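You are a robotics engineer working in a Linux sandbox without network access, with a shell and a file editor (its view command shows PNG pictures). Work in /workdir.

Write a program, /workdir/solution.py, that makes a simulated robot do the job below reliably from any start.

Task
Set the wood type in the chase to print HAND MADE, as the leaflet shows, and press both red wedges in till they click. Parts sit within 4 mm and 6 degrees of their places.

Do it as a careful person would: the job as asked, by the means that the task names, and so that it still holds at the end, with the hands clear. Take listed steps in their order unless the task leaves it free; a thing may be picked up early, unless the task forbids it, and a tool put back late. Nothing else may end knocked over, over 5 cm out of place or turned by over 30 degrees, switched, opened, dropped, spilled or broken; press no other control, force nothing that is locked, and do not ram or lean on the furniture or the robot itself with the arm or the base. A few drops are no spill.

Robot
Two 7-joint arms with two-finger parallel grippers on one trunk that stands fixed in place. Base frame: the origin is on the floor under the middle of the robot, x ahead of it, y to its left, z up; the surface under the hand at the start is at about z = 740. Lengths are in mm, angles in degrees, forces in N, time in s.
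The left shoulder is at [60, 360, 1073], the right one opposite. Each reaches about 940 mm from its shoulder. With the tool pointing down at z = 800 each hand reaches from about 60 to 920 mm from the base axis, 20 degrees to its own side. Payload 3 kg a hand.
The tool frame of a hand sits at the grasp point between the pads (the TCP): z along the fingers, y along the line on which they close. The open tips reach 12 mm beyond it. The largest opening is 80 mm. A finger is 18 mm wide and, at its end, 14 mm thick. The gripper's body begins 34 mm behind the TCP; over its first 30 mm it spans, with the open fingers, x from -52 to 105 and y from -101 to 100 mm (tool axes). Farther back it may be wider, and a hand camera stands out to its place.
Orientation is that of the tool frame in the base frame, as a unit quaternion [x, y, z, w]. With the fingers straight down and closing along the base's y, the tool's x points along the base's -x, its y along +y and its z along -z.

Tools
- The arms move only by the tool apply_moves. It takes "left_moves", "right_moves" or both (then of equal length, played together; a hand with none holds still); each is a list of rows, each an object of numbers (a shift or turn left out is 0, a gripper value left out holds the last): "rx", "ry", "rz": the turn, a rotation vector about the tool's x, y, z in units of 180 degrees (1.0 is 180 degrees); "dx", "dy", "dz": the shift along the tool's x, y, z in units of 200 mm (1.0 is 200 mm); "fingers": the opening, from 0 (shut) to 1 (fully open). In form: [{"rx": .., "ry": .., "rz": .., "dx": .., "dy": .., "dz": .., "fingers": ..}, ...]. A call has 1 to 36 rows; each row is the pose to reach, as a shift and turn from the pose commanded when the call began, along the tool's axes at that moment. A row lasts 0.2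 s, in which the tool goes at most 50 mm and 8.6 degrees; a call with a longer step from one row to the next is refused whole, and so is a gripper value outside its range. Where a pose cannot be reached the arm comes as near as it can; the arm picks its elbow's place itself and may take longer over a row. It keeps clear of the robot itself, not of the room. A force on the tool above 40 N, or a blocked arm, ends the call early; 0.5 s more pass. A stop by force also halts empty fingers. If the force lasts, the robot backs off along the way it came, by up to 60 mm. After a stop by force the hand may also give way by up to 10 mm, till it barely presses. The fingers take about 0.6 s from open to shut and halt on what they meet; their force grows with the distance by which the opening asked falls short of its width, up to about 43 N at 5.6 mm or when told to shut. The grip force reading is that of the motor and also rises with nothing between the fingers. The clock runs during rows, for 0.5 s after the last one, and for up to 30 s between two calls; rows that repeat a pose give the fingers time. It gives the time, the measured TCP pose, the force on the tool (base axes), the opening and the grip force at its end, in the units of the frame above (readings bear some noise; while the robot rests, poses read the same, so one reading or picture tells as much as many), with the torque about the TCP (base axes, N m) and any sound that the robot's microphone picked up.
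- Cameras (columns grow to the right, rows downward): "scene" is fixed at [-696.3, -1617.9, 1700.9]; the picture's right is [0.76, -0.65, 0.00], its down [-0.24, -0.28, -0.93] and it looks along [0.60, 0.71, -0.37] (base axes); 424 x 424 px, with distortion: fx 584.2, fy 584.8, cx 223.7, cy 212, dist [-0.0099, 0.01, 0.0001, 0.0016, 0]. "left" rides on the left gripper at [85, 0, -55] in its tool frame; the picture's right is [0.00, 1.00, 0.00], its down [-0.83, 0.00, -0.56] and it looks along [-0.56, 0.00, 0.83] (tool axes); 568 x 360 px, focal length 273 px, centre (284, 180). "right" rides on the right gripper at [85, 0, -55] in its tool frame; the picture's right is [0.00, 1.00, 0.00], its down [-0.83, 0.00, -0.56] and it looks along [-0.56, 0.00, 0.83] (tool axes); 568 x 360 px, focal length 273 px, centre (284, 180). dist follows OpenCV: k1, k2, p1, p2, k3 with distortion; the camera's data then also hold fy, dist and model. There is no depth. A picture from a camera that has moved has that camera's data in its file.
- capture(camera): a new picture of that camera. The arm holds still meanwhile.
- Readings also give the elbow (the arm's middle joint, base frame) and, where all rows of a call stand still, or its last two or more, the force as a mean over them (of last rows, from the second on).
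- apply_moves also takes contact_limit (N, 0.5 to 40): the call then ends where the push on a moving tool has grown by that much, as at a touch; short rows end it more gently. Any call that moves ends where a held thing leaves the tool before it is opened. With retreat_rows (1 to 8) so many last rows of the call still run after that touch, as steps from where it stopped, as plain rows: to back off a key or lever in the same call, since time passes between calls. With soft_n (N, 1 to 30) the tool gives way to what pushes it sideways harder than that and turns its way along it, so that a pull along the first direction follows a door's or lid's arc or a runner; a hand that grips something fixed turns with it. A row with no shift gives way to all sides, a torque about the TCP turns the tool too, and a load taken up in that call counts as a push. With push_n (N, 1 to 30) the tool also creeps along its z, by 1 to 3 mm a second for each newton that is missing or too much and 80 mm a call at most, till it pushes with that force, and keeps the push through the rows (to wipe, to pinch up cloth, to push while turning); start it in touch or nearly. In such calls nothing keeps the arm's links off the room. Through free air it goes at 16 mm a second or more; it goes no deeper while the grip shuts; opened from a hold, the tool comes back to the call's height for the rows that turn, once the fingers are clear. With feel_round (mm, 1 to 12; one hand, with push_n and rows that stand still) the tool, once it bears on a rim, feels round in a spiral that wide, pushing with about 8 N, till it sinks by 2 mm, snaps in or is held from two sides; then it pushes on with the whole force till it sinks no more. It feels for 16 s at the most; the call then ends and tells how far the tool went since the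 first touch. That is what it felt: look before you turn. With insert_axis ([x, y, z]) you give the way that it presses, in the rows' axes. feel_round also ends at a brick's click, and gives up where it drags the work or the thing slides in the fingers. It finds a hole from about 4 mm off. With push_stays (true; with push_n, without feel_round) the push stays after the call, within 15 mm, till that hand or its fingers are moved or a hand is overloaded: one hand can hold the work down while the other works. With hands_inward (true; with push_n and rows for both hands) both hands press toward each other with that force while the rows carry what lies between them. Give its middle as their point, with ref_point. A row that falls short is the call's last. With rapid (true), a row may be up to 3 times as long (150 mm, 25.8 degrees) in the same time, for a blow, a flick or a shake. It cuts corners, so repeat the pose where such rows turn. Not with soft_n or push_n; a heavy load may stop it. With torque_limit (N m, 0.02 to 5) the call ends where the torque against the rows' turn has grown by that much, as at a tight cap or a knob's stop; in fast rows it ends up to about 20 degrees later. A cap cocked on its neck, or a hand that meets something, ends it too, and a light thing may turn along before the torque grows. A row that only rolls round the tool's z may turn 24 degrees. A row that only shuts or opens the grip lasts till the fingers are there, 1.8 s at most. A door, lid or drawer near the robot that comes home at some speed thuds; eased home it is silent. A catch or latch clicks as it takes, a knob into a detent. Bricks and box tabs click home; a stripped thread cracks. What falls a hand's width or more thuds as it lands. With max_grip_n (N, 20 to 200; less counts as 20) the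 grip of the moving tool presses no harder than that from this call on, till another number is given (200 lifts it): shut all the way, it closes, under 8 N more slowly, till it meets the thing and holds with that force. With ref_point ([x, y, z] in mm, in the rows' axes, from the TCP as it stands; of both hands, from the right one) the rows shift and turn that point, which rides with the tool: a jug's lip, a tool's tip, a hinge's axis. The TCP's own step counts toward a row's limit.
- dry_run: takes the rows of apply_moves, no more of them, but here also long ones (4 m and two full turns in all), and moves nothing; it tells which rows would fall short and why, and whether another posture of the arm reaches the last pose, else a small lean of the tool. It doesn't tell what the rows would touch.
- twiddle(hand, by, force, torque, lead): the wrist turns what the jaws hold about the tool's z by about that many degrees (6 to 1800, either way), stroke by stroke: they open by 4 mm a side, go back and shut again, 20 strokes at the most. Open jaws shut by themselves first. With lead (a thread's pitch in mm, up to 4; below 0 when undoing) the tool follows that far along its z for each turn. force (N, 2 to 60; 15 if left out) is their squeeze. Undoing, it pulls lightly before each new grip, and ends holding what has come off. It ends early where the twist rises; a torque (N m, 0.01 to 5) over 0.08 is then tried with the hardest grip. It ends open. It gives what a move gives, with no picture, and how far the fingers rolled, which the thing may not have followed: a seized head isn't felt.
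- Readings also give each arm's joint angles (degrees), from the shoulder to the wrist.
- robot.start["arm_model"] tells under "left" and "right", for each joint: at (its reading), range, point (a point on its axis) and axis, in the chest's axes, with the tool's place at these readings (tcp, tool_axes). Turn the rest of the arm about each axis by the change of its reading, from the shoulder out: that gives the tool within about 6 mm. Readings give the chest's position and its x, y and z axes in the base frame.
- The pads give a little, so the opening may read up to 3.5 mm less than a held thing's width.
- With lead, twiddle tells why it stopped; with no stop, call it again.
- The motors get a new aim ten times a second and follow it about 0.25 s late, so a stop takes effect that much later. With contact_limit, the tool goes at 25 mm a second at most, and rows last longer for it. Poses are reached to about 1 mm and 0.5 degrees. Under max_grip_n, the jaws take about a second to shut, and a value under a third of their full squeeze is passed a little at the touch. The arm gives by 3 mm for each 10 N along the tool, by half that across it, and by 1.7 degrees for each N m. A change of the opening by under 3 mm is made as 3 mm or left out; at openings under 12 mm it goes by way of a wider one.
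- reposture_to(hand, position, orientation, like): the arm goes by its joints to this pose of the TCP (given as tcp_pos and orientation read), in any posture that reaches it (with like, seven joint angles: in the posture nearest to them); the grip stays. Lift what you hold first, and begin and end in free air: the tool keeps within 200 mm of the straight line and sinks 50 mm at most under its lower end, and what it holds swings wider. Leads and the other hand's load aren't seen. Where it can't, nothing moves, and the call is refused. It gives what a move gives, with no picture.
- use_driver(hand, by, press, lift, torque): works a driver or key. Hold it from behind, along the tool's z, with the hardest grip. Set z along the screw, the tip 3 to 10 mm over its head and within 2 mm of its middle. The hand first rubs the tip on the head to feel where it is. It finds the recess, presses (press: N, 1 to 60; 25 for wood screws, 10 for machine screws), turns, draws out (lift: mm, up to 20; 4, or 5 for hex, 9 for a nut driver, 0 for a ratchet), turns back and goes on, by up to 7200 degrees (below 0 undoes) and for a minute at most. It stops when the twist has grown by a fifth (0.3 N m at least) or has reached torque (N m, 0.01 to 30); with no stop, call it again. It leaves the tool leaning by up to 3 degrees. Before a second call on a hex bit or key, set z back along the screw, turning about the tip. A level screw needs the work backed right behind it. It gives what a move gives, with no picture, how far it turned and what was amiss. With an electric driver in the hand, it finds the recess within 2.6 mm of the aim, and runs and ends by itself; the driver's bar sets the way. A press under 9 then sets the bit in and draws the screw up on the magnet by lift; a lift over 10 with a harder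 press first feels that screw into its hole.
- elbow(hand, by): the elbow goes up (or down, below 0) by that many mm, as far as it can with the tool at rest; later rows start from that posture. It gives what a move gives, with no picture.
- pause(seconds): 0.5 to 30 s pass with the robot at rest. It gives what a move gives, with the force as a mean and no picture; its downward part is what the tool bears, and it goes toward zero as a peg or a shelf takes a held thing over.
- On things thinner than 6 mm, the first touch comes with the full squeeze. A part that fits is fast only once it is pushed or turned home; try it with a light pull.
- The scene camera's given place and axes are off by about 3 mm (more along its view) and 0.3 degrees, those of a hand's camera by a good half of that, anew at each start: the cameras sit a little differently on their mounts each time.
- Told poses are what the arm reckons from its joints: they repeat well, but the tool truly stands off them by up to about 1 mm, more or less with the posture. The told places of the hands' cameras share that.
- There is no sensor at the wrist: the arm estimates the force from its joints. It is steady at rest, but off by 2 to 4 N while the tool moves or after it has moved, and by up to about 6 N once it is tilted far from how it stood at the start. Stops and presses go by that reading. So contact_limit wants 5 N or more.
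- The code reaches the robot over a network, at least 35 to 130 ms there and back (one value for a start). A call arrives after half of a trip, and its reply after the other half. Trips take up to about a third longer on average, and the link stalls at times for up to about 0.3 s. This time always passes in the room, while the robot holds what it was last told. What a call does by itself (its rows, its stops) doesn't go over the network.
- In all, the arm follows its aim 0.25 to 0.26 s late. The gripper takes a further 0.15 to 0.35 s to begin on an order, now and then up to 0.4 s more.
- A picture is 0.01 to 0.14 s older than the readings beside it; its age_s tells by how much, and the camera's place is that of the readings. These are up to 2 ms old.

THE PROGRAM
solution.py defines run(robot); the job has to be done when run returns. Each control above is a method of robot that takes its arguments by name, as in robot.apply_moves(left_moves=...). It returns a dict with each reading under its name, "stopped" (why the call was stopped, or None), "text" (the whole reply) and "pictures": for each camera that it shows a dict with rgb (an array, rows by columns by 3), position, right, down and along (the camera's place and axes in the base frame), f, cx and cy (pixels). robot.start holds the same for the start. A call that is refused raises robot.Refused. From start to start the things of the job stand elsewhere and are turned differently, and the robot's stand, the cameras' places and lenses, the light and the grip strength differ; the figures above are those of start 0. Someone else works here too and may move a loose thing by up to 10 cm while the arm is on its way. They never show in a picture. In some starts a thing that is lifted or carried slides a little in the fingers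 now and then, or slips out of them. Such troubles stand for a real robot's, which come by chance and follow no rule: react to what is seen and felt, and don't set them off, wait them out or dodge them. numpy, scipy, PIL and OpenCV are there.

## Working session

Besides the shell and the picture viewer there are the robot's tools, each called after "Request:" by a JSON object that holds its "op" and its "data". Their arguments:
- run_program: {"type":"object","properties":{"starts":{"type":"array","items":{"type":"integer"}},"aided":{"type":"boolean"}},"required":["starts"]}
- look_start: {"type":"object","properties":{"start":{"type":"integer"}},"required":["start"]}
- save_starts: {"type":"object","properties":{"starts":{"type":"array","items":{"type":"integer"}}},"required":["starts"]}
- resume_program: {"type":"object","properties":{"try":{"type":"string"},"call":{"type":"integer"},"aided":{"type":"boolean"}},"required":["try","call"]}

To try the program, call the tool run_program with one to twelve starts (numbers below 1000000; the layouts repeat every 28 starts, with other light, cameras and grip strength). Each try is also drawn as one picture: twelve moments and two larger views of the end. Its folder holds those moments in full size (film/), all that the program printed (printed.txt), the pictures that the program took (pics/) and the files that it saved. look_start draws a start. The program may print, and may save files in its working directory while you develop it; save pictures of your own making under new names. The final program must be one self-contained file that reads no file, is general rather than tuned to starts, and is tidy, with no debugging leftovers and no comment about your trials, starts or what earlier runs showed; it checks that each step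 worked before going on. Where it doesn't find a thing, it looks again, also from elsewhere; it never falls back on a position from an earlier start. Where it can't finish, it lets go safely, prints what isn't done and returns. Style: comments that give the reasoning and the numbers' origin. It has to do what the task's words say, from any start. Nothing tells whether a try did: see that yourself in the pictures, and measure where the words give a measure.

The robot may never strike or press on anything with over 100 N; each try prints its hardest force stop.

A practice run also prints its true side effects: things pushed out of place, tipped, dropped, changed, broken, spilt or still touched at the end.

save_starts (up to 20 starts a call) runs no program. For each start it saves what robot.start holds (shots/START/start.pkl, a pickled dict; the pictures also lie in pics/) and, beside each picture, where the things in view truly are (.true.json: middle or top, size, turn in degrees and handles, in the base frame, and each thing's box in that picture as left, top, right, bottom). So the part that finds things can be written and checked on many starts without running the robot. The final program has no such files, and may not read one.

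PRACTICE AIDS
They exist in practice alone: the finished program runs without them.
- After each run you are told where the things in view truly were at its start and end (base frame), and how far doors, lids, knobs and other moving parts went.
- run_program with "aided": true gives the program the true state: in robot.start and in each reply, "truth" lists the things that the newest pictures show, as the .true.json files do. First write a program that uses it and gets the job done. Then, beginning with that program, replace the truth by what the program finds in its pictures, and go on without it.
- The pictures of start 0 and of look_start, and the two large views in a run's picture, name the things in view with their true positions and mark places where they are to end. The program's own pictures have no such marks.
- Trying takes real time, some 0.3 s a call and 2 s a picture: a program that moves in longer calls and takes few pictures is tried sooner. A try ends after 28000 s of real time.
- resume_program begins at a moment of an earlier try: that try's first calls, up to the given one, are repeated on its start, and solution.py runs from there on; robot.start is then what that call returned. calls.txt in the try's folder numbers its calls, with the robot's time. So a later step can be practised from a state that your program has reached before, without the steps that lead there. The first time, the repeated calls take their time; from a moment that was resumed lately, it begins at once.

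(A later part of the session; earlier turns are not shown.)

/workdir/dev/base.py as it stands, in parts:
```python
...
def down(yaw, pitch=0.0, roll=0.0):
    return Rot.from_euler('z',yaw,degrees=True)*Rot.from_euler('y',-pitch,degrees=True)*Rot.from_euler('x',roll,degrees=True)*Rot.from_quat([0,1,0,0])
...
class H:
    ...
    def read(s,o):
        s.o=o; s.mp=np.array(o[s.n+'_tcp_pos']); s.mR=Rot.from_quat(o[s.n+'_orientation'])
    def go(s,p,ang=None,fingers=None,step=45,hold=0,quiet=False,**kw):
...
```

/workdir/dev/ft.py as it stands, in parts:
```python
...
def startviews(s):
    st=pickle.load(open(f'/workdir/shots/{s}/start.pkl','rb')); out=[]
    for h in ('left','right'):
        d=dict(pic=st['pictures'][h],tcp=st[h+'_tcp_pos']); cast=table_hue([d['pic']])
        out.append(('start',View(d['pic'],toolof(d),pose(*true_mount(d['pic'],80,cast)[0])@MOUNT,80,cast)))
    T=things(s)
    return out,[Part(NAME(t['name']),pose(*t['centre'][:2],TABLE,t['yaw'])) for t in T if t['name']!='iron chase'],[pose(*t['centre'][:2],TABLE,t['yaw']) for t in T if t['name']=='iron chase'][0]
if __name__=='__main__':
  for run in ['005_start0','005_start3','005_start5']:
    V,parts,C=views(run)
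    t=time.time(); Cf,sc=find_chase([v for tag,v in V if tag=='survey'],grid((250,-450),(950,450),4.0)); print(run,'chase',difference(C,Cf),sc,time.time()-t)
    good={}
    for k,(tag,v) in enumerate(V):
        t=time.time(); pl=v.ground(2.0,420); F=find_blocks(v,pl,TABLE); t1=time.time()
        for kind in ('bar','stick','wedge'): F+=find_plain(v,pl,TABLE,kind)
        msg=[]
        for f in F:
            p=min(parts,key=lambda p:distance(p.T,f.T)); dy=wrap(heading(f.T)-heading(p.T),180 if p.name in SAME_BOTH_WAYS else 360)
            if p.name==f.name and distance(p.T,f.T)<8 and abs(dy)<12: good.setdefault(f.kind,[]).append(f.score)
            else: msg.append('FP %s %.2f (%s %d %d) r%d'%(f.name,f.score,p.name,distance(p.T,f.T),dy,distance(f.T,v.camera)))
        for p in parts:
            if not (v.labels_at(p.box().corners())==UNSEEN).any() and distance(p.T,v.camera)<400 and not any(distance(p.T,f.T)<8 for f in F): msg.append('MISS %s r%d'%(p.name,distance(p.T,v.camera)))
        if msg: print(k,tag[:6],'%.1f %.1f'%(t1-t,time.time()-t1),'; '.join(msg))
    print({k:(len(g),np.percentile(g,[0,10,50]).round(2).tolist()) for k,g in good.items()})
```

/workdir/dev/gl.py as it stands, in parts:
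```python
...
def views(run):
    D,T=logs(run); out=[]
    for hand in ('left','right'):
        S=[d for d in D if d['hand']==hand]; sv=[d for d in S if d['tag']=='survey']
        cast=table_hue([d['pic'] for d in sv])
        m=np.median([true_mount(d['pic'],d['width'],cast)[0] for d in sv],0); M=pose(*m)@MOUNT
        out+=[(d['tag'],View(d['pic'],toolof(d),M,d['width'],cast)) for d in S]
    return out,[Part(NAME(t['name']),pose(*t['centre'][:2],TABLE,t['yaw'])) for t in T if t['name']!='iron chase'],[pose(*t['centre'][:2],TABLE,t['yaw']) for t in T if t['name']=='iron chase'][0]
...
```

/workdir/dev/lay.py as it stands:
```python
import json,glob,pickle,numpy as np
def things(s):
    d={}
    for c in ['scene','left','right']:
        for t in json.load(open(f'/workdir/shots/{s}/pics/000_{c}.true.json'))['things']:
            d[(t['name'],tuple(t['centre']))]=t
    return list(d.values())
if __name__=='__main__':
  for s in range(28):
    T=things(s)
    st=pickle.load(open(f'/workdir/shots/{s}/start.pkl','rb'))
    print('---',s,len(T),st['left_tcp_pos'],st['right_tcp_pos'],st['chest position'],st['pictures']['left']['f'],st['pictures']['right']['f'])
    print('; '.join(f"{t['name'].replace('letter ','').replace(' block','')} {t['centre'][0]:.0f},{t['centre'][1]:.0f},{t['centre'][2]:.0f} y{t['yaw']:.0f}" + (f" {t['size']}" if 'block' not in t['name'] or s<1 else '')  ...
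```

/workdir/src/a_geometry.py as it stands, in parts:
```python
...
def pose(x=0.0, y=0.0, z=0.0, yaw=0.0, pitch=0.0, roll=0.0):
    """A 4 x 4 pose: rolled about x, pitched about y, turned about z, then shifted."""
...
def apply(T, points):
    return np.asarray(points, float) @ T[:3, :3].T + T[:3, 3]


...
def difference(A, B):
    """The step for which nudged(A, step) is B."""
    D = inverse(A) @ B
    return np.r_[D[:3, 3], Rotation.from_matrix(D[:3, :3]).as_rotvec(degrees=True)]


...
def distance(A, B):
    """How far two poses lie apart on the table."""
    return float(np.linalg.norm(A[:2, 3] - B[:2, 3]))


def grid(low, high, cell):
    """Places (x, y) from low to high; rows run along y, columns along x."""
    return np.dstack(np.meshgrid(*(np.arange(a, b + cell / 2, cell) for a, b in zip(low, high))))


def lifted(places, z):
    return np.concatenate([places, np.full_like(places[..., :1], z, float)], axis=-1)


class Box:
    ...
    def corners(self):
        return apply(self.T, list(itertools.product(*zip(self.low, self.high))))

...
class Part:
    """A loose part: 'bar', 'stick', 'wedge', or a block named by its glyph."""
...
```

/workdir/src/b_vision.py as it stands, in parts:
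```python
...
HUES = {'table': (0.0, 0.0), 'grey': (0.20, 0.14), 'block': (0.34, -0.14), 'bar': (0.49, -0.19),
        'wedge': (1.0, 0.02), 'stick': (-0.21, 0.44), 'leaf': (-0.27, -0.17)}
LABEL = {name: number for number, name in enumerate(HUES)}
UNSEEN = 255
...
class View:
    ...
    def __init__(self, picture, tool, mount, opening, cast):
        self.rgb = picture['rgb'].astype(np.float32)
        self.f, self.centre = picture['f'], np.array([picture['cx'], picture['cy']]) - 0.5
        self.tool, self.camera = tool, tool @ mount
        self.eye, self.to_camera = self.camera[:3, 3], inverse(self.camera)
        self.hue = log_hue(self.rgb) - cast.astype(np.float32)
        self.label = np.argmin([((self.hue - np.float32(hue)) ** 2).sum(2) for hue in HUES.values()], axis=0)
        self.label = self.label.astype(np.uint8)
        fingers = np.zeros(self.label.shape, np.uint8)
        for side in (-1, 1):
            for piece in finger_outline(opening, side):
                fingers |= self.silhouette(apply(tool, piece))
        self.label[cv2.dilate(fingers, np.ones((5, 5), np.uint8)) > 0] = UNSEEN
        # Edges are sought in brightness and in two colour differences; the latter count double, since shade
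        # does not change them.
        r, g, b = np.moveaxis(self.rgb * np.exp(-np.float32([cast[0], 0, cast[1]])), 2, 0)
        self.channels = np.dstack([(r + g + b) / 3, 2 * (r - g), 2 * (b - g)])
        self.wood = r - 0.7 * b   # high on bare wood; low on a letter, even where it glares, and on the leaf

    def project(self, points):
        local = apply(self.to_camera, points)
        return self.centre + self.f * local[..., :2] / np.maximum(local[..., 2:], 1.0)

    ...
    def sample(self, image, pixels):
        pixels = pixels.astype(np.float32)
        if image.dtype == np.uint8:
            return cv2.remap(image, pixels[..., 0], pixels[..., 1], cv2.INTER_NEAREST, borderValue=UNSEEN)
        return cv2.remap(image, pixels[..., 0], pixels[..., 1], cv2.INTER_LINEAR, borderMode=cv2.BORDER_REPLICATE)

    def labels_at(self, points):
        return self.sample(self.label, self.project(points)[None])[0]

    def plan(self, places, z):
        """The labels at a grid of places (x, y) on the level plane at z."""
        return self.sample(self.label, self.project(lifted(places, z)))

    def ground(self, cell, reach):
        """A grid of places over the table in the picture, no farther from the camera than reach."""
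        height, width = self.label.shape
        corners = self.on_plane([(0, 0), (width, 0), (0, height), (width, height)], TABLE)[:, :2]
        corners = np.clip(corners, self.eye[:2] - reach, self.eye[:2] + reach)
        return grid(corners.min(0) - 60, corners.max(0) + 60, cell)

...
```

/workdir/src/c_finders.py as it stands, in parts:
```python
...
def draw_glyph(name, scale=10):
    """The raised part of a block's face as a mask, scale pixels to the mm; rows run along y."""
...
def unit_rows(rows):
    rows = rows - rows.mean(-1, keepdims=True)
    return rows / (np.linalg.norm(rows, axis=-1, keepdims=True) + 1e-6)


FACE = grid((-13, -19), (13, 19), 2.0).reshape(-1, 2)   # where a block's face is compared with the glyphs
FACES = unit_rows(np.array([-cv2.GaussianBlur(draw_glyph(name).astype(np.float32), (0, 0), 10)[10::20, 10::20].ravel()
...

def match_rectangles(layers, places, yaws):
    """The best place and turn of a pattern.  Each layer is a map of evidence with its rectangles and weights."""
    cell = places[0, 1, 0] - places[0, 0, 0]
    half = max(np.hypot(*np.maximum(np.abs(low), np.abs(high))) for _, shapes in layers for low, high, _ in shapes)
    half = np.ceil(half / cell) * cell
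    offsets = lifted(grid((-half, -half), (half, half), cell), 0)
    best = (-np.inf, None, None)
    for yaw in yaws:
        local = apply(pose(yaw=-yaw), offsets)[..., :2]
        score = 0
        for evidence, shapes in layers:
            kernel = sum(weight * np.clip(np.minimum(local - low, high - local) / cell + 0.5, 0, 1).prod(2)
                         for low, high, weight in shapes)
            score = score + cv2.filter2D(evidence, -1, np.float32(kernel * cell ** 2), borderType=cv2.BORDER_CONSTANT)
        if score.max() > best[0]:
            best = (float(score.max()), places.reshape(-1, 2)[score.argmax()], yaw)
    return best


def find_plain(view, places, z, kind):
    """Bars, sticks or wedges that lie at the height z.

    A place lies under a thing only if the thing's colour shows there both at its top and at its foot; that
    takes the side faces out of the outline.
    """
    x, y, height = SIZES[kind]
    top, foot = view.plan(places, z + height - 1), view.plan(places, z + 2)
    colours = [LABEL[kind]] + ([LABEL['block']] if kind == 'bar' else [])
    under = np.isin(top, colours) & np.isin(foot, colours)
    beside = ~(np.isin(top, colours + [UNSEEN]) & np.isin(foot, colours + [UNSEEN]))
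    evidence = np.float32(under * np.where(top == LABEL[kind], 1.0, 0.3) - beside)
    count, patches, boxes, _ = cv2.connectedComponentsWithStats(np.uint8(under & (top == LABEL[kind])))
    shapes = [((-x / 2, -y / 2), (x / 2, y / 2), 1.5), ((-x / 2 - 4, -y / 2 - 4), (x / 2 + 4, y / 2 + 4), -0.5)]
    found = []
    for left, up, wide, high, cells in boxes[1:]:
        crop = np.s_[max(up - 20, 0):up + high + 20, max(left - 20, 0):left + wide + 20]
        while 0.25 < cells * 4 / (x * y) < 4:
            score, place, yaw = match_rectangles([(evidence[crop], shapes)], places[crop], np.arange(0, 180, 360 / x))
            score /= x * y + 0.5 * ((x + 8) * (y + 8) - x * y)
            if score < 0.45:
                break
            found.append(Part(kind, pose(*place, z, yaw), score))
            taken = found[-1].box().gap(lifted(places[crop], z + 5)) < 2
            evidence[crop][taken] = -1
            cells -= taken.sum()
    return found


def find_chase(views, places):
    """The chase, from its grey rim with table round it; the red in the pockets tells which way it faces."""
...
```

View /workdir/dev/m.png

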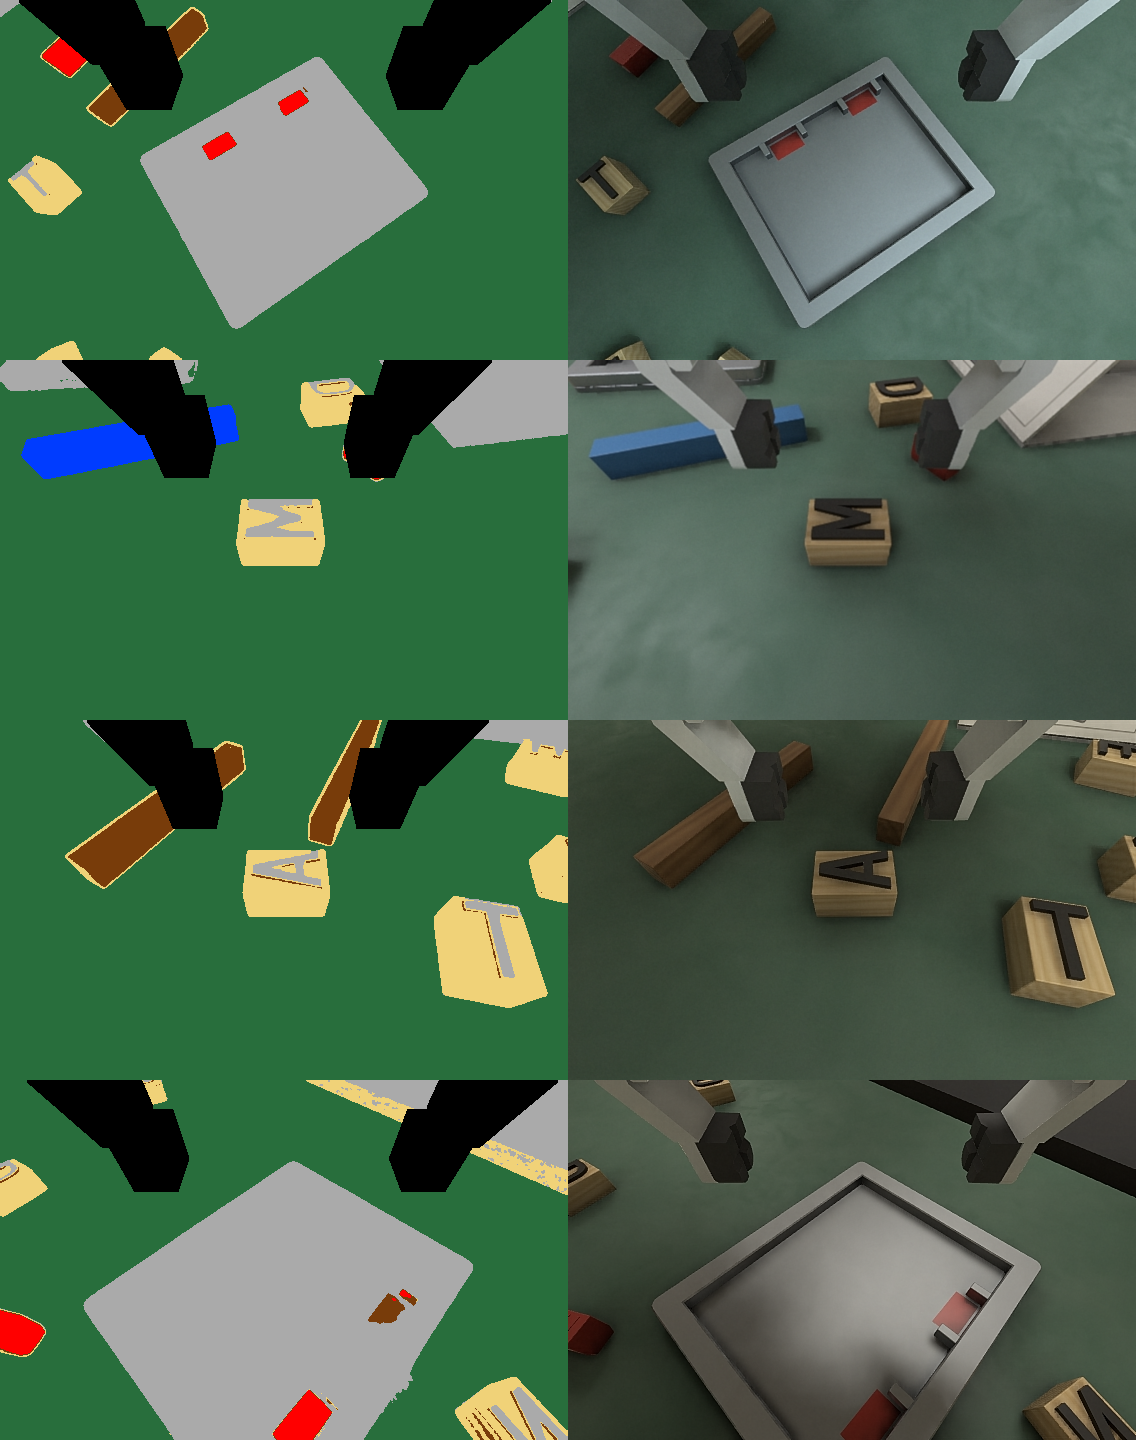

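```bash
cd /workdir && python3 - <<'EOF'
s=open('src/b_vision.py').read()
s=s.replace("""        self.label = np.argmin([((self.hue - np.float32(hue)) ** 2).sum(2) for hue in HUES.values()], axis=0)
        self.label = self.label.astype(np.uint8)
""","""        names, hues = zip(*HUES.items(), *GLARING.items())
        nearest = np.argmin([((self.hue - np.float32(hue)) ** 2).sum(2) for hue in hues], axis=0)
        self.label = np.uint8([LABEL[name] for name in names])[nearest]
""")
s=s.replace("""LABEL = {name""","""GLARING = {'wedge': (0.62, 0.07), 'stick': (-0.03, 0.32)}   # glare draws a hue halfway to grey
LABEL = {name""")
s=s.replace("""    def labels_at(self, points):
        return self.sample(self.label, self.project(points)[None])[0]
""","""    def labels_at(self, points):
        return self.sample(self.label, self.project(points)[None])[0]

    def steepness(self, point):
        \"\"\"The angle at which the camera looks down on a point.\"\"\"
        return float(np.degrees(np.arcsin((self.eye[2] - point[2]) / np.linalg.norm(self.eye - point))))
""")
s=s.replace("return grid(corners.min(0) - 60, corners.max(0) + 60, cell)","return grid(corners.min(0), corners.max(0), cell)")
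open('src/b_vision.py','w').write(s)
s=open('src/c_finders.py').read()
a=s.index("FACE = grid"); b=s.index("def match_rectangles")
s=s[:a]+'''# A face is compared with the glyphs every 2 mm, halfway up the relief.
FACE = lifted(grid((-13, -19), (13, 19), 2.0).reshape(-1, 2), SIZES['block'][2] + RELIEF / 2)
BARE = np.array([1 - cv2.GaussianBlur(np.float32(draw_glyph(name)), (0, 0), 10)[10::20, 10::20].ravel()
                 for name in GLYPHS])
FACES = unit_rows(BARE)
WOODS = (LABEL['block'], LABEL['bar'])


def read_faces(view, poses):
    """How well a block at each of these poses matches each glyph: 1 at best, below 0.6 where there is none."""
    pixels = view.project(np.einsum('nij,kj->nki', poses[:, :3, :3], FACE) + poses[:, None, :3, 3])
    wood_share = np.isin(view.sample(view.label, pixels), WOODS) @ (BARE > 0.9).T / (BARE > 0.9).sum(1)
    return unit_rows(view.sample(view.wood, pixels)) @ FACES.T * np.minimum(wood_share / 0.85, 1) ** 2


def read_block(view, T):
    """The best reading of a block that stands near T, either way round."""
    turns = np.array([T @ pose(yaw=flip + turn) for flip in (0, 180) for turn in (-6, -3, 0, 3, 6)])
    poses = np.array([pose(*shift) @ turns for shift in grid((-2, -2), (2, 2), 1.0).reshape(-1, 2)]).reshape(-1, 4, 4)
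    scores = read_faces(view, poses)
    where, glyph = np.unravel_index(scores.argmax(), scores.shape)
    return Part(GLYPHS[glyph], poses[where], float(scores.max()))


def find_blocks(view, z):
    """Upright blocks that stand at the height z: the glyphs are tried wherever there is enough wood."""
    level = z + FACE[0, 2]
    reach = 1.25 * (view.eye[2] - level)   # seen more aslant, the relief hides too much of the face
    places = view.ground(1.0, reach + 25)
    pixels = view.project(lifted(places, level))
    wood, labels = view.sample(view.wood, pixels), view.sample(view.label, pixels)
    likely = cv2.blur(np.float32(np.isin(labels, WOODS)), (29, 29)) > 0.33
    likely &= cv2.blur(np.float32(labels == UNSEEN), (29, 29)) < 0.05
    likely &= np.linalg.norm(places - view.eye[:2], axis=2) < reach
    rows, columns = (26 + 2 * index for index in np.nonzero(likely[26:-26:2, 26:-26:2]))
    if not len(rows):
        return []
    spots, yaws, scores = places[rows, columns], np.arange(0, 180, 10.0), []
    for yaw in yaws:
        right, up = np.round(apply(pose(yaw=yaw), FACE)[:, :2]).astype(int).T
        seen = wood.take((rows * wood.shape[1] + columns)[:, None] + up * wood.shape[1] + right)
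        scores.append((unit_rows(seen) @ np.vstack([FACES, FACES[:, ::-1]]).T).max(1))
    best, turn = np.max(scores, axis=0), yaws[np.argmax(scores, axis=0)]
    tried, blocks = [], []
    while best.max() > 0.55:
        i = best.argmax()
        tried.append(read_block(view, pose(*spots[i], z, turn[i])))
        best[np.linalg.norm(spots - spots[i], axis=1) < 7] = 0
    for block in sorted(tried, key=lambda block: -block.score):
        if block.score > 0.68 and all(distance(block.T, other.T) > 24 for other in blocks):
            blocks.append(block)
    return blocks


'''+s[b:]
s=s.replace("def find_plain(view, places, z, kind):","def find_plain(view, z, kind):").replace("""    x, y, height = SIZES[kind]
    top, foot""","""    x, y, height = SIZES[kind]
    places = view.ground(2.0, 2 * (view.eye[2] - z))
    top, foot""")
open('src/c_finders.py','w').write(s)
s=open('dev/ft.py').read()
s=s.replace("pl=v.ground(2.0,420); F=find_blocks(v,pl,TABLE)","F=find_blocks(v,TABLE)").replace("find_plain(v,pl,","find_plain(v,")
s=s.replace("            else: msg","            elif f.name in 'TL' and f.score>0.75 and not any(q.name==f.name for q in parts): pass\n            else: msg")
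s=s.replace("not (v.labels_at(p.box().corners())==UNSEEN).any() and distance(p.T,v.camera)<400","not (v.labels_at(np.r_[p.box().corners(),p.T[None,:3,3]+(0,0,20)])==UNSEEN).any() and distance(p.T,v.camera)<1.2*(v.eye[2]-763)")
s=s.replace("['005_start0','005_start3','005_start5']:\n    V,parts,C=views(run)","['005_start0','005_start3','005_start5']+list(range(28)):\n    V,parts,C=views(run) if type(run)==str else startviews(run)")
s=s.replace("    t=time.time(); Cf,sc=find_chase([v for tag,v in V if tag=='survey'],grid((250,-450),(950,450),4.0)); print(run,'chase',difference(C,Cf),sc,time.time()-t)\n    good={}\n","    Cf,sc=find_chase([v for tag,v in V if tag in('survey','start')],grid((250,-450),(950,450),4.0))\n    if np.abs(difference(C,Cf)).max()>4 or sc<1.5: print(run,'chase',difference(C,Cf),sc)\n")
s=s.replace("if __name__=='__main__':\n","if __name__=='__main__':\n  good={}\n").replace("    print({k:","  print({k:").replace("print(k,tag","print(run,k,tag")
open('dev/ft.py','w').write(s)
EOF
cd dev && python3 ft.py
```

```text
005_start0 0 survey 0.2 0.2 MISS H r131; MISS A r277
005_start0 1 survey 0.5 0.3 MISS H r149; MISS A r169; MISS N r252; MISS leaf r298; MISS A r127; MISS E r330; MISS T r209
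005_start0 2 survey 0.5 0.2 MISS N r79; MISS D r333; MISS leaf r56; MISS D r143; MISS E r108; MISS T r60
005_start0 3 survey 0.3 0.1 MISS N r189; MISS E r182; MISS T r242
005_start0 4 chase 0.2 0.1 FP wedge 0.57 (A 110 147) r64; FP wedge 0.62 (A 121 -71) r16; MISS leaf r188; MISS T r170
005_start0 5 chase 0.0 0.0 FP wedge 0.53 (A 110 147) r30
005_start0 8 hover  0.1 0.0 MISS H r84
005_start0 9 hover  0.1 0.0 MISS N r83; MISS E r111
005_start0 10 hover  0.0 0.0 MISS leaf r83
005_start0 11 hover  0.0 0.0 MISS A r84
005_start0 12 hover  0.1 0.1 MISS E r84
005_start0 13 survey 0.4 0.0 MISS leaf r199; MISS M r309; MISS L r160
005_start0 14 survey 0.2 0.2 MISS A r102; MISS leaf r67; MISS A r315; MISS L r206; MISS T r364
005_start0 15 survey 0.7 0.1 MISS D r103; MISS leaf r230; MISS M r168; MISS D r187; MISS leaf r280
005_start0 16 survey 0.5 0.1 MISS D r234; MISS M r104
005_start0 17 chase 0.2 0.1 FP wedge 0.63 (A 110 147) r11; MISS A r205
005_start0 18 chase 0.0 0.1 FP wedge 0.48 (A 119 -71) r6
005_start0 21 hover  0.1 0.0 MISS A r82
005_start0 22 hover  0.0 0.0 MISS leaf r82
005_start0 23 hover  0.0 0.1 MISS M r82
005_start0 25 hover  0.0 0.1 MISS leaf r62
005_start3 0 survey 0.2 0.0 MISS N r312; MISS leaf r203; MISS A r268
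005_start3 1 survey 0.2 0.2 MISS leaf r85; MISS A r86; MISS E r50
005_start3 2 survey 0.6 0.3 MISS H r164; MISS N r146; MISS D r273
005_start3 3 survey 0.1 0.1 MISS H r250; MISS N r124
005_start3 7 chase 0.0 0.0 FP wedge 0.51 (bar 136 -13) r21
005_start3 8 hover  0.0 0.1 MISS N r83
005_start3 9 hover  0.1 0.0 MISS leaf r83
005_start3 10 hover  0.1 0.0 MISS A r82; MISS E r76
005_start3 11 hover  0.1 0.1 MISS A r88; MISS E r83
005_start3 12 hover  0.0 0.1 MISS N r79
005_start3 13 survey 0.2 0.3 MISS A r232; MISS D r197; MISS leaf r222
005_start3 14 survey 0.4 0.3 FP wedge 0.50 (bar 140 -13) r113; MISS A r296; MISS D r344; MISS E r225
005_start3 15 survey 1.4 0.4 MISS H r369; MISS A r213; MISS M r134; MISS D r84
005_start3 16 survey 0.5 0.2 MISS A r63; MISS leaf r73; MISS M r131; MISS D r287
005_start3 17 chase 0.1 0.2 MISS E r203
005_start3 20 chase 0.0 0.0 FP wedge 0.55 (bar 104 -25) r25
005_start3 21 hover  0.1 0.1 MISS A r87
005_start3 22 hover  0.0 0.0 MISS D r87
005_start3 23 hover  0.1 0.1 MISS D r104; MISS leaf r88
005_start3 24 hover  0.0 0.3 MISS M r87
005_start5 0 survey 0.2 0.3 MISS N r92; MISS leaf r70; MISS A r243
005_start5 1 survey 0.4 0.3 FP wedge 0.53 (N 81 17) r93; FP wedge 0.57 (N 102 17) r116; MISS H r269; MISS N r173; MISS D r224; MISS leaf r279; MISS leaf r304; MISS D r265
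005_start5 2 survey 0.6 0.3 MISS H r17; MISS A r179; MISS M r145; MISS A r174; MISS E r115
005_start5 3 survey 0.2 0.2 MISS H r249; MISS A r99; MISS E r280
005_start5 4 chase 0.1 0.0 FP wedge 0.54 (N 82 17) r31; MISS N r110
005_start5 7 chase 0.0 0.0 FP wedge 0.48 (N 102 17) r88
005_start5 8 hover  0.1 0.1 MISS H r86
005_start5 9 hover  0.0 0.0 MISS N r86
005_start5 10 hover  0.0 0.0 MISS leaf r86
005_start5 11 hover  0.1 0.2 MISS A r86
005_start5 13 survey 0.8 0.1 MISS leaf r304; MISS D r275
005_start5 14 survey 0.2 0.1 MISS D r140; MISS leaf r146; MISS D r48
005_start5 15 survey 0.3 0.1 MISS H r284; MISS A r140; MISS M r124; MISS E r300
005_start5 16 survey 0.6 0.3 FP bar 0.45 (stick 486 -66) r283; FP bar 0.48 (stick 504 -66) r301
005_start5 17 chase 0.0 0.1 FP wedge 0.53 (N 81 17) r100
005_start5 18 chase 0.0 0.0 FP wedge 0.51 (N 79 17) r45
005_start5 20 chase 0.0 0.0 FP wedge 0.52 (N 101 17) r12
005_start5 21 hover  0.1 0.0 MISS D r83
005_start5 22 hover  0.1 0.0 MISS leaf r83
005_start5 23 hover  0.0 0.0 MISS M r83
005_start5 24 hover  0.1 0.0 MISS D r84
0 0 start 0.3 0.4 MISS N r201; MISS leaf r293; MISS A r119; MISS D r376; MISS E r276; MISS T r181
0 1 start 0.4 0.3 MISS D r294; MISS leaf r395; MISS M r244; MISS D r387
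1 0 start 0.3 0.5 FP wedge 0.45 (D 115 -36) r201; MISS N r341; MISS E r70
1 1 start 0.2 0.5 MISS H r275; MISS D r206; MISS leaf r96; MISS M r145; MISS L r149
2 0 start 0.3 0.4 MISS H r225; MISS leaf r86; MISS A r121; MISS E r373
2 1 start 0.1 0.3 MISS A r267; MISS N r136; MISS D r152
3 chase [ 1.72  1.42  0.    0.    0.   -1.  ] 1.4943462490295032
3 0 start 0.4 0.4 MISS H r384; MISS N r302; MISS A r61; MISS D r381
3 1 start 0.6 0.3 MISS A r175; MISS D r227; MISS leaf r210; MISS M r226; MISS D r354
4 0 start 0.4 0.5 FP wedge 0.51 (H 205 -89) r149; MISS H r204; MISS N r305; MISS leaf r398; MISS leaf r408; MISS A r237; MISS D r426; MISS E r366
4 1 start 0.2 0.4 MISS A r335; MISS leaf r310; MISS M r320; MISS D r253
5 0 start 0.3 0.4 MISS H r357; MISS N r55; MISS leaf r160; MISS A r279
5 1 start 0.3 0.6 MISS H r355; MISS A r366; MISS D r136; MISS leaf r180; MISS M r296
6 0 start 0.3 0.4 MISS H r74; MISS N r168; MISS leaf r278; MISS E r128
6 1 start 0.2 0.4 MISS leaf r233; MISS D r165; MISS E r283
7 0 start 0.3 0.4 MISS leaf r65; MISS A r239; MISS T r125
7 1 start 0.2 0.2 MISS D r208; MISS leaf r367; MISS M r134; MISS D r252; MISS L r107
8 0 start 0.2 0.4 MISS N r210
8 1 start 0.2 0.5 MISS A r348; MISS N r358; MISS M r274
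9 chase [ 0.47 -0.88  0.    0.    0.   -2.  ] 1.486384838412267
9 0 start 0.3 0.3 MISS H r195; MISS N r310; MISS leaf r209; MISS leaf r314; MISS A r291; MISS E r135
9 1 start 0.2 0.4 MISS A r71; MISS N r344; MISS D r327; MISS M r274; MISS D r327
10 0 start 0.3 0.4 MISS H r249; MISS N r196; MISS leaf r329; MISS leaf r381; MISS A r351
10 1 start 0.3 0.5 MISS A r198; MISS D r406; MISS leaf r396; MISS M r290; MISS D r262
11 0 start 0.3 0.5 MISS H r339; MISS N r351; MISS leaf r289; MISS A r210; MISS E r108
11 1 start 0.5 0.4 MISS H r393; MISS A r290; MISS N r275; MISS D r136; MISS leaf r291; MISS M r154
12 0 start 0.3 0.4 MISS H r139; MISS N r212; MISS leaf r274; MISS E r79
12 1 start 0.3 0.5 MISS A r102; MISS D r285; MISS leaf r208; MISS M r331; MISS D r398
13 0 start 0.2 0.2 MISS H r285; MISS leaf r70; MISS A r336; MISS E r151
13 1 start 0.4 0.4 MISS D r148; MISS M r88
14 0 start 0.2 0.4 MISS H r332; MISS N r141; MISS leaf r59
14 1 start 0.3 0.3 MISS A r101; MISS D r315; MISS leaf r230; MISS M r243; MISS D r365
15 0 start 0.4 0.4 MISS H r355; MISS N r321; MISS leaf r95; MISS M r337; MISS A r308
15 1 start 0.1 0.2 MISS D r158; MISS D r200
16 0 start 0.3 0.3 MISS N r209; MISS leaf r124; MISS M r248; MISS A r229; MISS E r252
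16 1 start 0.5 0.3 MISS N r292; MISS D r124; MISS leaf r229; MISS M r220; MISS D r315
17 0 start 0.3 0.4 MISS H r393; MISS A r383; MISS N r420; MISS leaf r230; MISS A r138; MISS E r298
17 1 start 0.3 0.3 MISS H r234; MISS A r309; MISS leaf r201; MISS M r329
18 0 start 0.2 0.3 MISS H r246; MISS leaf r271; MISS A r160; MISS E r237
18 1 start 0.2 0.3 MISS A r286; MISS D r178; MISS M r179; MISS D r144
19 0 start 0.3 0.4 MISS H r365; MISS N r168; MISS A r257; MISS E r380
19 1 start 0.1 0.2 MISS A r123; MISS D r127; MISS D r270
20 chase [1.27 3.37 0.   0.   0.   1.  ] 1.2510153823757764
20 0 start 0.2 0.3 MISS H r280; MISS leaf r171; MISS A r198
20 1 start 0.5 0.4 MISS H r393; MISS A r120; MISS D r314; MISS leaf r365; MISS M r154
21 0 start 0.4 0.5 MISS A r402; MISS N r189; MISS leaf r355; MISS leaf r412
21 1 start 0.2 0.4 MISS A r196; MISS D r169
22 0 start 0.3 0.5 MISS H r148; MISS A r183; MISS leaf r214
22 1 start 0.1 0.3 MISS N r119; MISS D r307; MISS leaf r136
23 0 start 0.3 0.5 MISS H r195; MISS N r278; MISS leaf r173; MISS leaf r131; MISS M r410; MISS E r332
23 1 start 0.2 0.3 MISS H r401; MISS A r215; MISS N r193; MISS D r343
24 0 start 0.3 0.3 MISS N r324; MISS leaf r163; MISS leaf r345; MISS A r270; MISS E r106
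24 1 start 0.2 0.5 MISS A r234; MISS M r328; MISS D r354
25 chase [0.16 0.99 0.   0.   0.   1.  ] 0.9632230201863354
25 0 start 0.3 0.3 MISS N r356; MISS leaf r103; MISS leaf r283; MISS A r345; MISS E r133
25 1 start 0.3 0.5 MISS A r278; MISS D r190; MISS M r147; MISS A r309; MISS D r71
26 0 start 0.2 0.3 MISS H r289; MISS N r323; MISS leaf r329; MISS A r146
26 1 start 0.1 0.3 MISS D r132; MISS leaf r178; MISS D r296
27 chase [-2.  1.  0.  0.  0.  0.] 1.3204026753364388
27 0 start 0.3 0.4 MISS H r237; MISS leaf r225; MISS M r266; MISS A r123; MISS E r65
27 1 start 0.2 0.3 MISS leaf r280; MISS D r203
{'bar': (92, [0.45, 0.68, 0.77]), 'stick': (55, [0.47, 0.65, 0.78]), 'wedge': (121, [0.45, 0.72, 0.83])}
```

```bash
cd /workdir && sed -i 's|WOODS) @ (BARE > 0.9).T / (BARE > 0.9).sum(1)|WOODS) @ ((BARE > 0.9).T / (BARE > 0.9).sum(1))|' src/c_finders.py && cd dev && sed -i "s|^        for f in F:|        for f in F:\n            if distance(f.T,C)<90: continue|; s/ or sc<1.5//" ft.py && python3 ft.py | cut -c1-200 | tail -40
```

```text
005_start0 13 survey 0.4 0.0 FP L 0.75 (M 437 102) r391
005_start0 15 survey 0.6 0.1 MISS leaf r280
005_start0 16 survey 0.4 0.1 FP L 0.74 (M 432 102) r347
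005_start5 13 survey 0.8 0.1 FP L 0.73 (stick 526 -63) r378; FP L 0.72 (stick 495 -63) r352
005_start5 16 survey 0.6 0.3 FP L 0.72 (stick 530 -66) r348; FP L 0.71 (stick 487 -66) r309; FP bar 0.45 (stick 486 -66) r283; FP bar 0.48 (stick 504 -66) r301
10 1 start 0.3 0.5 FP leaf 0.95 (leaf 4 180) r392
12 1 start 0.4 0.5 MISS M r331; MISS D r398
16 1 start 0.5 0.4 MISS D r315
17 0 start 0.3 0.4 MISS H r393
20 1 start 0.5 0.4 FP T 0.70 (A 352 -170) r465
22 0 start 0.3 0.5 FP T 0.73 (leaf 74 5) r281
23 0 start 0.3 0.5 MISS M r410
24 1 start 0.2 0.6 MISS M r328
26 0 start 0.2 0.3 MISS N r323
{'block': (368, [0.68, 0.76, 0.88]), 'bar': (92, [0.45, 0.68, 0.77]), 'stick': (55, [0.47, 0.65, 0.78]), 'wedge': (121, [0.45, 0.72, 0.83])}
```

```bash
cd /workdir && cat dev/base.py > solution.py && cat >> solution.py <<'EOF'
def run(robot):
    R=H(robot,'right'); L=H(robot,'left')
    f=open('log.txt','w')
    def g(h,p,ang=None,**k):
        o=h.go(p,ang,quiet=True,**k)
        print(np.round(p,1),'err',(h.mp-p).round(1),(h.R.inv()*h.mR).as_rotvec(degrees=True).round(2),o['stopped'],o[h.n+'_ft_force'],o['t'],file=f); return o
    o=g(L,[330,450,1100],(0,0)); print(o['left_joint angles'],o['left_elbow'],file=f)
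    for c,yaw in ((np.array([600.,0,800]),60),(np.array([450.,-100,800]),-30),(np.array([740.,-50,800]),150)):
        g(R,c,(yaw,0))
        for k in range(2):
            o=robot.pause(seconds=0.5); print('pause',(np.array(o['right_tcp_pos'])-c).round(1),file=f)
        for d in ((1,0,0),(0,0,0),(3,0,0),(0,0,0),(0,1,0),(0,0,0),(0,3,0),(0,0,0),(0,0,20),(0,0,0),(0,0,20)):
            g(R,c+d)
        g(R,c,step=4)
        g(R,c+(0,0,20)); g(R,c,hold=3)
    g(R,[600,-300,800],(0,0))
    for yaw,pitch,roll in ((0,0,0),(0,15,0),(180,-15,0),(180,-30,0),(180,-40,0),(90,0,12),(90,0,-12),(135,-30,0)):
        lo,hi=700,950
        for it in range(7):
            r=(lo+hi)/2; p=np.array([60+r*np.cos(.2),-360+r*np.sin(.2),765]); rows=[]
            for a in (0.25,.5,.75,1):
                d=R.R.inv().apply((p-R.p)*(a==1)); rv=(R.R.inv()*down((yaw+11.5)*min(1,a/.75),pitch*(a==1),roll*(a==1))).as_rotvec(degrees=True)
                rows.append(dict(dx=d[0]/200,dy=d[1]/200,dz=d[2]/200,rx=rv[0]/180,ry=rv[1]/180,rz=rv[2]/180))
            o=robot.dry_run(right_moves=[{k:float(v) for k,v in w.items()} for w in rows])
            if it<2 and yaw==0 and pitch==0: print({k:v for k,v in o.items() if k!='truth'},file=f)
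            bad='short' in o['text'].lower() and 'no row' not in o['text'].lower()
            lo,hi=(lo,r) if bad else (r,hi)
        print(yaw,pitch,roll,lo,hi,file=f)
    f.close()
EOF
```

```text
(no output)
```

Request:
{"op": "run_program", "data": {"starts": [3], "aided": true}}

```text
start 3: the program ran to its end; ended at 72 s after 109 calls; force stops 0; side effects: none; picture: runs/006_start3/film.png
truly, at the start (base frame, mm): iron chase middle [487.0, -80.0, 747.0], turned 77.0 degrees; letter h block middle [830.0, 200.0, 752.0], turned 91.0 degrees; letter a block middle [642.0, -347.0, 752.0], turned -129.0 degrees; letter n block middle [706.0, 279.0, 752.0], turned -127.0 degrees; letter d block middle [563.0, -533.0, 752.0], turned 100.0 degrees; leaf block middle [368.0, 204.0, 752.0], turned -54.0 degrees; leaf block middle [631.0, -459.0, 752.0], turned -21.0 degrees; letter m block middle [687.0, -270.0, 752.0], turned 84.0 degrees; letter a block middle [504.0, 147.0, 752.0], turned -11.0 degrees; letter d block middle [760.0, -126.0, 752.0], turned -132.0 degrees; letter e block middle [437.0, 88.0, 752.0], turned -77.0 degrees; spacing bar middle [718.0, 204.0, 749.0], turned 159.0 degrees; spacing bar middle [654.0, -73.0, 749.0], turned -83.0 degrees; side stick middle [754.0, -383.0, 749.0], turned -102.0 degrees; locking wedge middle [720.0, -22.0, 750.0], turned 101.0 degrees; locking wedge middle [631.0, -241.0, 750.0], turned 59.0 degrees
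truly, at the end (base frame, mm): iron chase middle [487.0, -80.0, 747.0], turned 77.0 degrees; letter h block middle [830.0, 200.0, 752.0], turned 91.0 degrees; letter a block middle [642.0, -347.0, 752.0], turned -129.0 degrees; letter n block middle [706.0, 279.0, 752.0], turned -127.0 degrees; letter d block middle [563.0, -533.0, 752.0], turned 100.0 degrees; leaf block middle [368.0, 204.0, 752.0], turned -54.0 degrees; leaf block middle [631.0, -459.0, 752.0], turned -21.0 degrees; letter m block middle [687.0, -270.0, 752.0], turned 84.0 degrees; letter a block middle [504.0, 147.0, 752.0], turned -11.0 degrees; letter d block middle [760.0, -126.0, 752.0], turned -132.0 degrees; letter e block middle [437.0, 88.0, 752.0], turned -77.0 degrees; spacing bar middle [718.0, 204.0, 749.0], turned 159.0 degrees; spacing bar middle [654.0, -73.0, 749.0], turned -83.0 degrees; side stick middle [754.0, -383.0, 749.0], turned -102.0 degrees; locking wedge middle [720.0, -22.0, 750.0], turned 101.0 degrees; locking wedge middle [631.0, -241.0, 750.0], turned 59.0 degrees
```

```bash
cd /workdir && cut -c1-900 runs/006_start3/log.txt
```

```text
[ 330  450 1100] err [-0.2 -0.1 -0.3] [ 0.23 -0.23  0.  ] None [0.4, 0.0, -0.4] 2.4
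[2.2, -53.9, -17.1, 157.3, -13.9, 75.6, -4.7] [-148.0, 392.0, 1322.9]
[600.   0. 800.] err [-1.3  0.5 -0.7] [-0.21  0.14 -0.  ] None [-1.0, 0.4, 2.1] 5.0
pause [-0.3  0.2 -0.8]
pause [-0.3  0.2 -0.7]
[601.   0. 800.] err [-0.7  0.3 -0.7] [-0.16  0.04  0.1 ] None [-1.7, 0.2, 1.0] 8.1
[600.   0. 800.] err [-0.7  0.1 -0.5] [-0.1  -0.06 -0.  ] None [-1.0, 0.0, 0.6] 8.9
[603.   0. 800.] err [-0.7 -0.3 -0.4] [-0.26 -0.02  0.1 ] None [-1.2, -0.1, 0.1] 9.8
[600.   0. 800.] err [ 0.   0.5 -0.2] [-0.1  -0.06 -0.  ] None [-1.4, -0.6, -0.1] 10.6
[600.   1. 800.] err [-0.8  0.  -0.2] [-0.16  0.04  0.1 ] None [-1.0, -0.4, 0.3] 11.4
[600.   0. 800.] err [ 0.   0.2 -0.2] [-0.16  0.04  0.1 ] None [-1.4, -0.4, 0.2] 12.3
[600.   3. 800.] err [-0.1 -0.1 -0.8] [-0.26 -0.02 -0.  ] None [-0.4, -1.0, 0.0] 13.1
[600.   0. 800.] err [-0.3  0.3 -0.3] [-0.16  0.04 -0.  ] None [-0.7, -0.2, -0.8] 13.9
[600.   0. 820.] err [-0.4  0.  -0.3] [-0.16  0.04 -0.  ] None [0.7, -0.5, -0.8] 14.8
[600.   0. 800.] err [ 0.2  0.6 -0.2] [-0.16  0.04  0.1 ] None [-0.1, -0.8, -1.0] 15.6
[600.   0. 820.] err [-0.5  0.  -0.9] [-0.26 -0.02 -0.  ] None [1.7, 0.4, -1.7] 16.5
[600.   0. 800.] err [-0.4  0.   0.4] [-0.1  -0.06 -0.  ] None [0.6, -0.2, -1.1] 18.1
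[600.   0. 820.] err [-0.3 -0.2 -0.8] [-0.26 -0.02 -0.  ] None [1.2, 1.4, -0.9] 18.9
[600.   0. 800.] err [-0.7  0.5 -0.2] [-0.1  -0.06  0.1 ] None [0.8, -0.1, 1.1] 20.4
[ 450. -100.  800.] err [-0.6  0.2  0.2] [-0.03 -0.11  0.13] None [0.3, -0.7, -0.4] 23.5
pause [-0.6  0.3  0.2]
pause [-0.5  0.3  0.2]
[ 451. -100.  800.] err [-0.1  0.3  0.2] [ 0.22 -0.06  0.13] None [0.7, 0.4, 0.0] 26.6
[ 450. -100.  800.] err [-0.5  0.3  0.4] [ 0.08 -0.14  0.13] None [0.7, 0.0, 0.1] 27.4
[ 453. -100.  800.] err [-0.4  0.2  0.1] [ 0.22 -0.06  0.13] None [-0.3, 0.9, -0.4] 28.3
[ 450. -100.  800.] err [-0.8  0.3  0.4] [ 0.08 -0.14  0.13] None [0.4, 0.7, -0.9] 29.1
[450. -99. 800.] err [0.2 0.2 0.3] [ 0.08 -0.14  0.13] None [0.1, 0.4, -1.0] 29.9
[ 450. -100.  800.] err [-0.8  0.6  0.2] [ 0.08 -0.14  0.13] None [0.2, 1.0, -0.4] 30.8
[450. -97. 800.] err [-0.3 -0.2  0.4] [ 0.22 -0.06  0.13] None [0.5, 0.3, 0.0] 31.6
[ 450. -100.  800.] err [-0.5  0.6  0.4] [ 0.08 -0.14  0.13] None [0.4, 0.3, -0.6] 32.5
[ 450. -100.  820.] err [-0.6  0.3  0.5] [ 0.08 -0.14  0.13] None [-0.2, 0.5, -0.8] 33.3
[ 450. -100.  800.] err [-0.6  1.   0.6] [ 0.08 -0.14  0.13] None [-0.6, 0.3, 0.5] 34.1
[ 450. -100.  820.] err [-0.8  0.2  0.6] [ 0.08 -0.14  0.13] None [1.5, 0.7, -1.2] 35.0
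[ 450. -100.  800.] err [-0.8  0.4 -0.3] [ 0.08 -0.14  0.13] None [-0.4, 0.0, 1.6] 36.6
[ 450. -100.  820.] err [-1.2  0.1 -0.5] [ 0.08 -0.14  0.13] None [0.0, -0.1, -1.1] 37.5
[ 450. -100.  800.] err [-0.7  0.5  0.3] [ 0.08 -0.14  0.13] None [-1.0, 1.3, 1.4] 38.9
[740. -50. 800.] err [-1.3 -0.1 -0.1] [-0.33  0.09 -0.45] None [0.1, 1.1, 0.3] 44.3
pause [-1.1 -0.4 -0.1]
pause [-1.2 -0.4 -0.1]
[741. -50. 800.] err [-0.7  0.1  0. ] [-0.22  0.06 -0.09] None [0.5, 1.5, 0.3] 47.5
[740. -50. 800.] err [-0.7  0.6  0.2] [-0.22  0.06 -0.09] None [0.7, 1.6, 0.4] 48.3
[743. -50. 800.] err [-0.6  0.8 -0.8] [-0.33  0.09 -0.09] None [0.2, 1.5, 0.5] 49.1
[740. -50. 800.] err [-0.3 -0.1 -0.3] [-0.19  0.17 -0.09] None [0.7, 0.3, 0.3] 50.0
[740. -49. 800.] err [ 0.   0.1 -0.4] [-0.22  0.06 -0.09] None [0.5, 0.6, 0.2] 50.8
[740. -50. 800.] err [-0.4  0.2 -0.2] [-0.22  0.06 -0.09] None [-0.5, 0.6, 0.5] 51.6
[740. -47. 800.] err [-0.2  0.2 -0.2] [-0.22  0.06 -0.09] None [-0.5, 0.3, 0.8] 52.5
[740. -50. 800.] err [-0.7  0.5 -0.2] [-0.22  0.06 -0.09] None [-1.0, 0.2, 0.1] 53.3
[740. -50. 820.] err [-0.6 -0.1 -1.1] [-0.22  0.06 -0.09] None [0.3, 0.4, -0.8] 54.1
[740. -50. 800.] err [0.2 0.6 0.5] [-0.19  0.17 -0.09] None [-0.3, 1.2, 0.4] 55.0
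[740. -50. 820.] err [-0.3 -0.1 -1. ] [-0.22  0.06 -0.09] None [2.4, 1.0, -0.2] 55.8
[740. -50. 800.] err [-0.5  0.4  0.1] [-0.22  0.06 -0.09] None [-0.6, 1.1, 0.8] 57.5
[740. -50. 820.] err [-0.7  0.5 -0.5] [-0.11  0.03 -0.09] None [-0.3, 0.4, 0.0] 58.3
[740. -50. 800.] err [-0.4  0.  -0.2] [-0.06 -0.22 -0.09] None [1.9, 0.3, 0.6] 59.7
[ 600 -300  800] err [-0.3 -0.3  0.1] [-0.11  0.11  0.23] None [0.3, 1.2, 1.3] 64.5
{'stopped': None, 'text': 'right hand would fall short: row 4 (row 4: the arm is stretched; short by 25.0 mm and 0.0 degrees; no clear posture reaches the last pose from here; it does with the tool turned by [6.0, -29.0, 0.0] degrees about the base axes)', 'right hand would fall short': 'row 4 (row 4: the arm is stretched; short by 25.0 mm and 0.0 degrees; no clear posture reaches the last pose from here; it does with the tool turned by [6.0, -29.0, 0.0] degrees about the base axes)', 'pictures': {}}
{'stopped': None, 'text': 'every row is in reach', 'every row is in reach': '', 'pictures': {}}
0 0 0 803.515625 805.46875
0 15 0 848.4375 850.390625
180 -15 0 700 701.953125
180 -30 0 700 701.953125
180 -40 0 700 701.953125
90 0 12 760.546875 762.5
90 0 -12 840.625 842.578125
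135 -30 0 858.203125 860.15625
```

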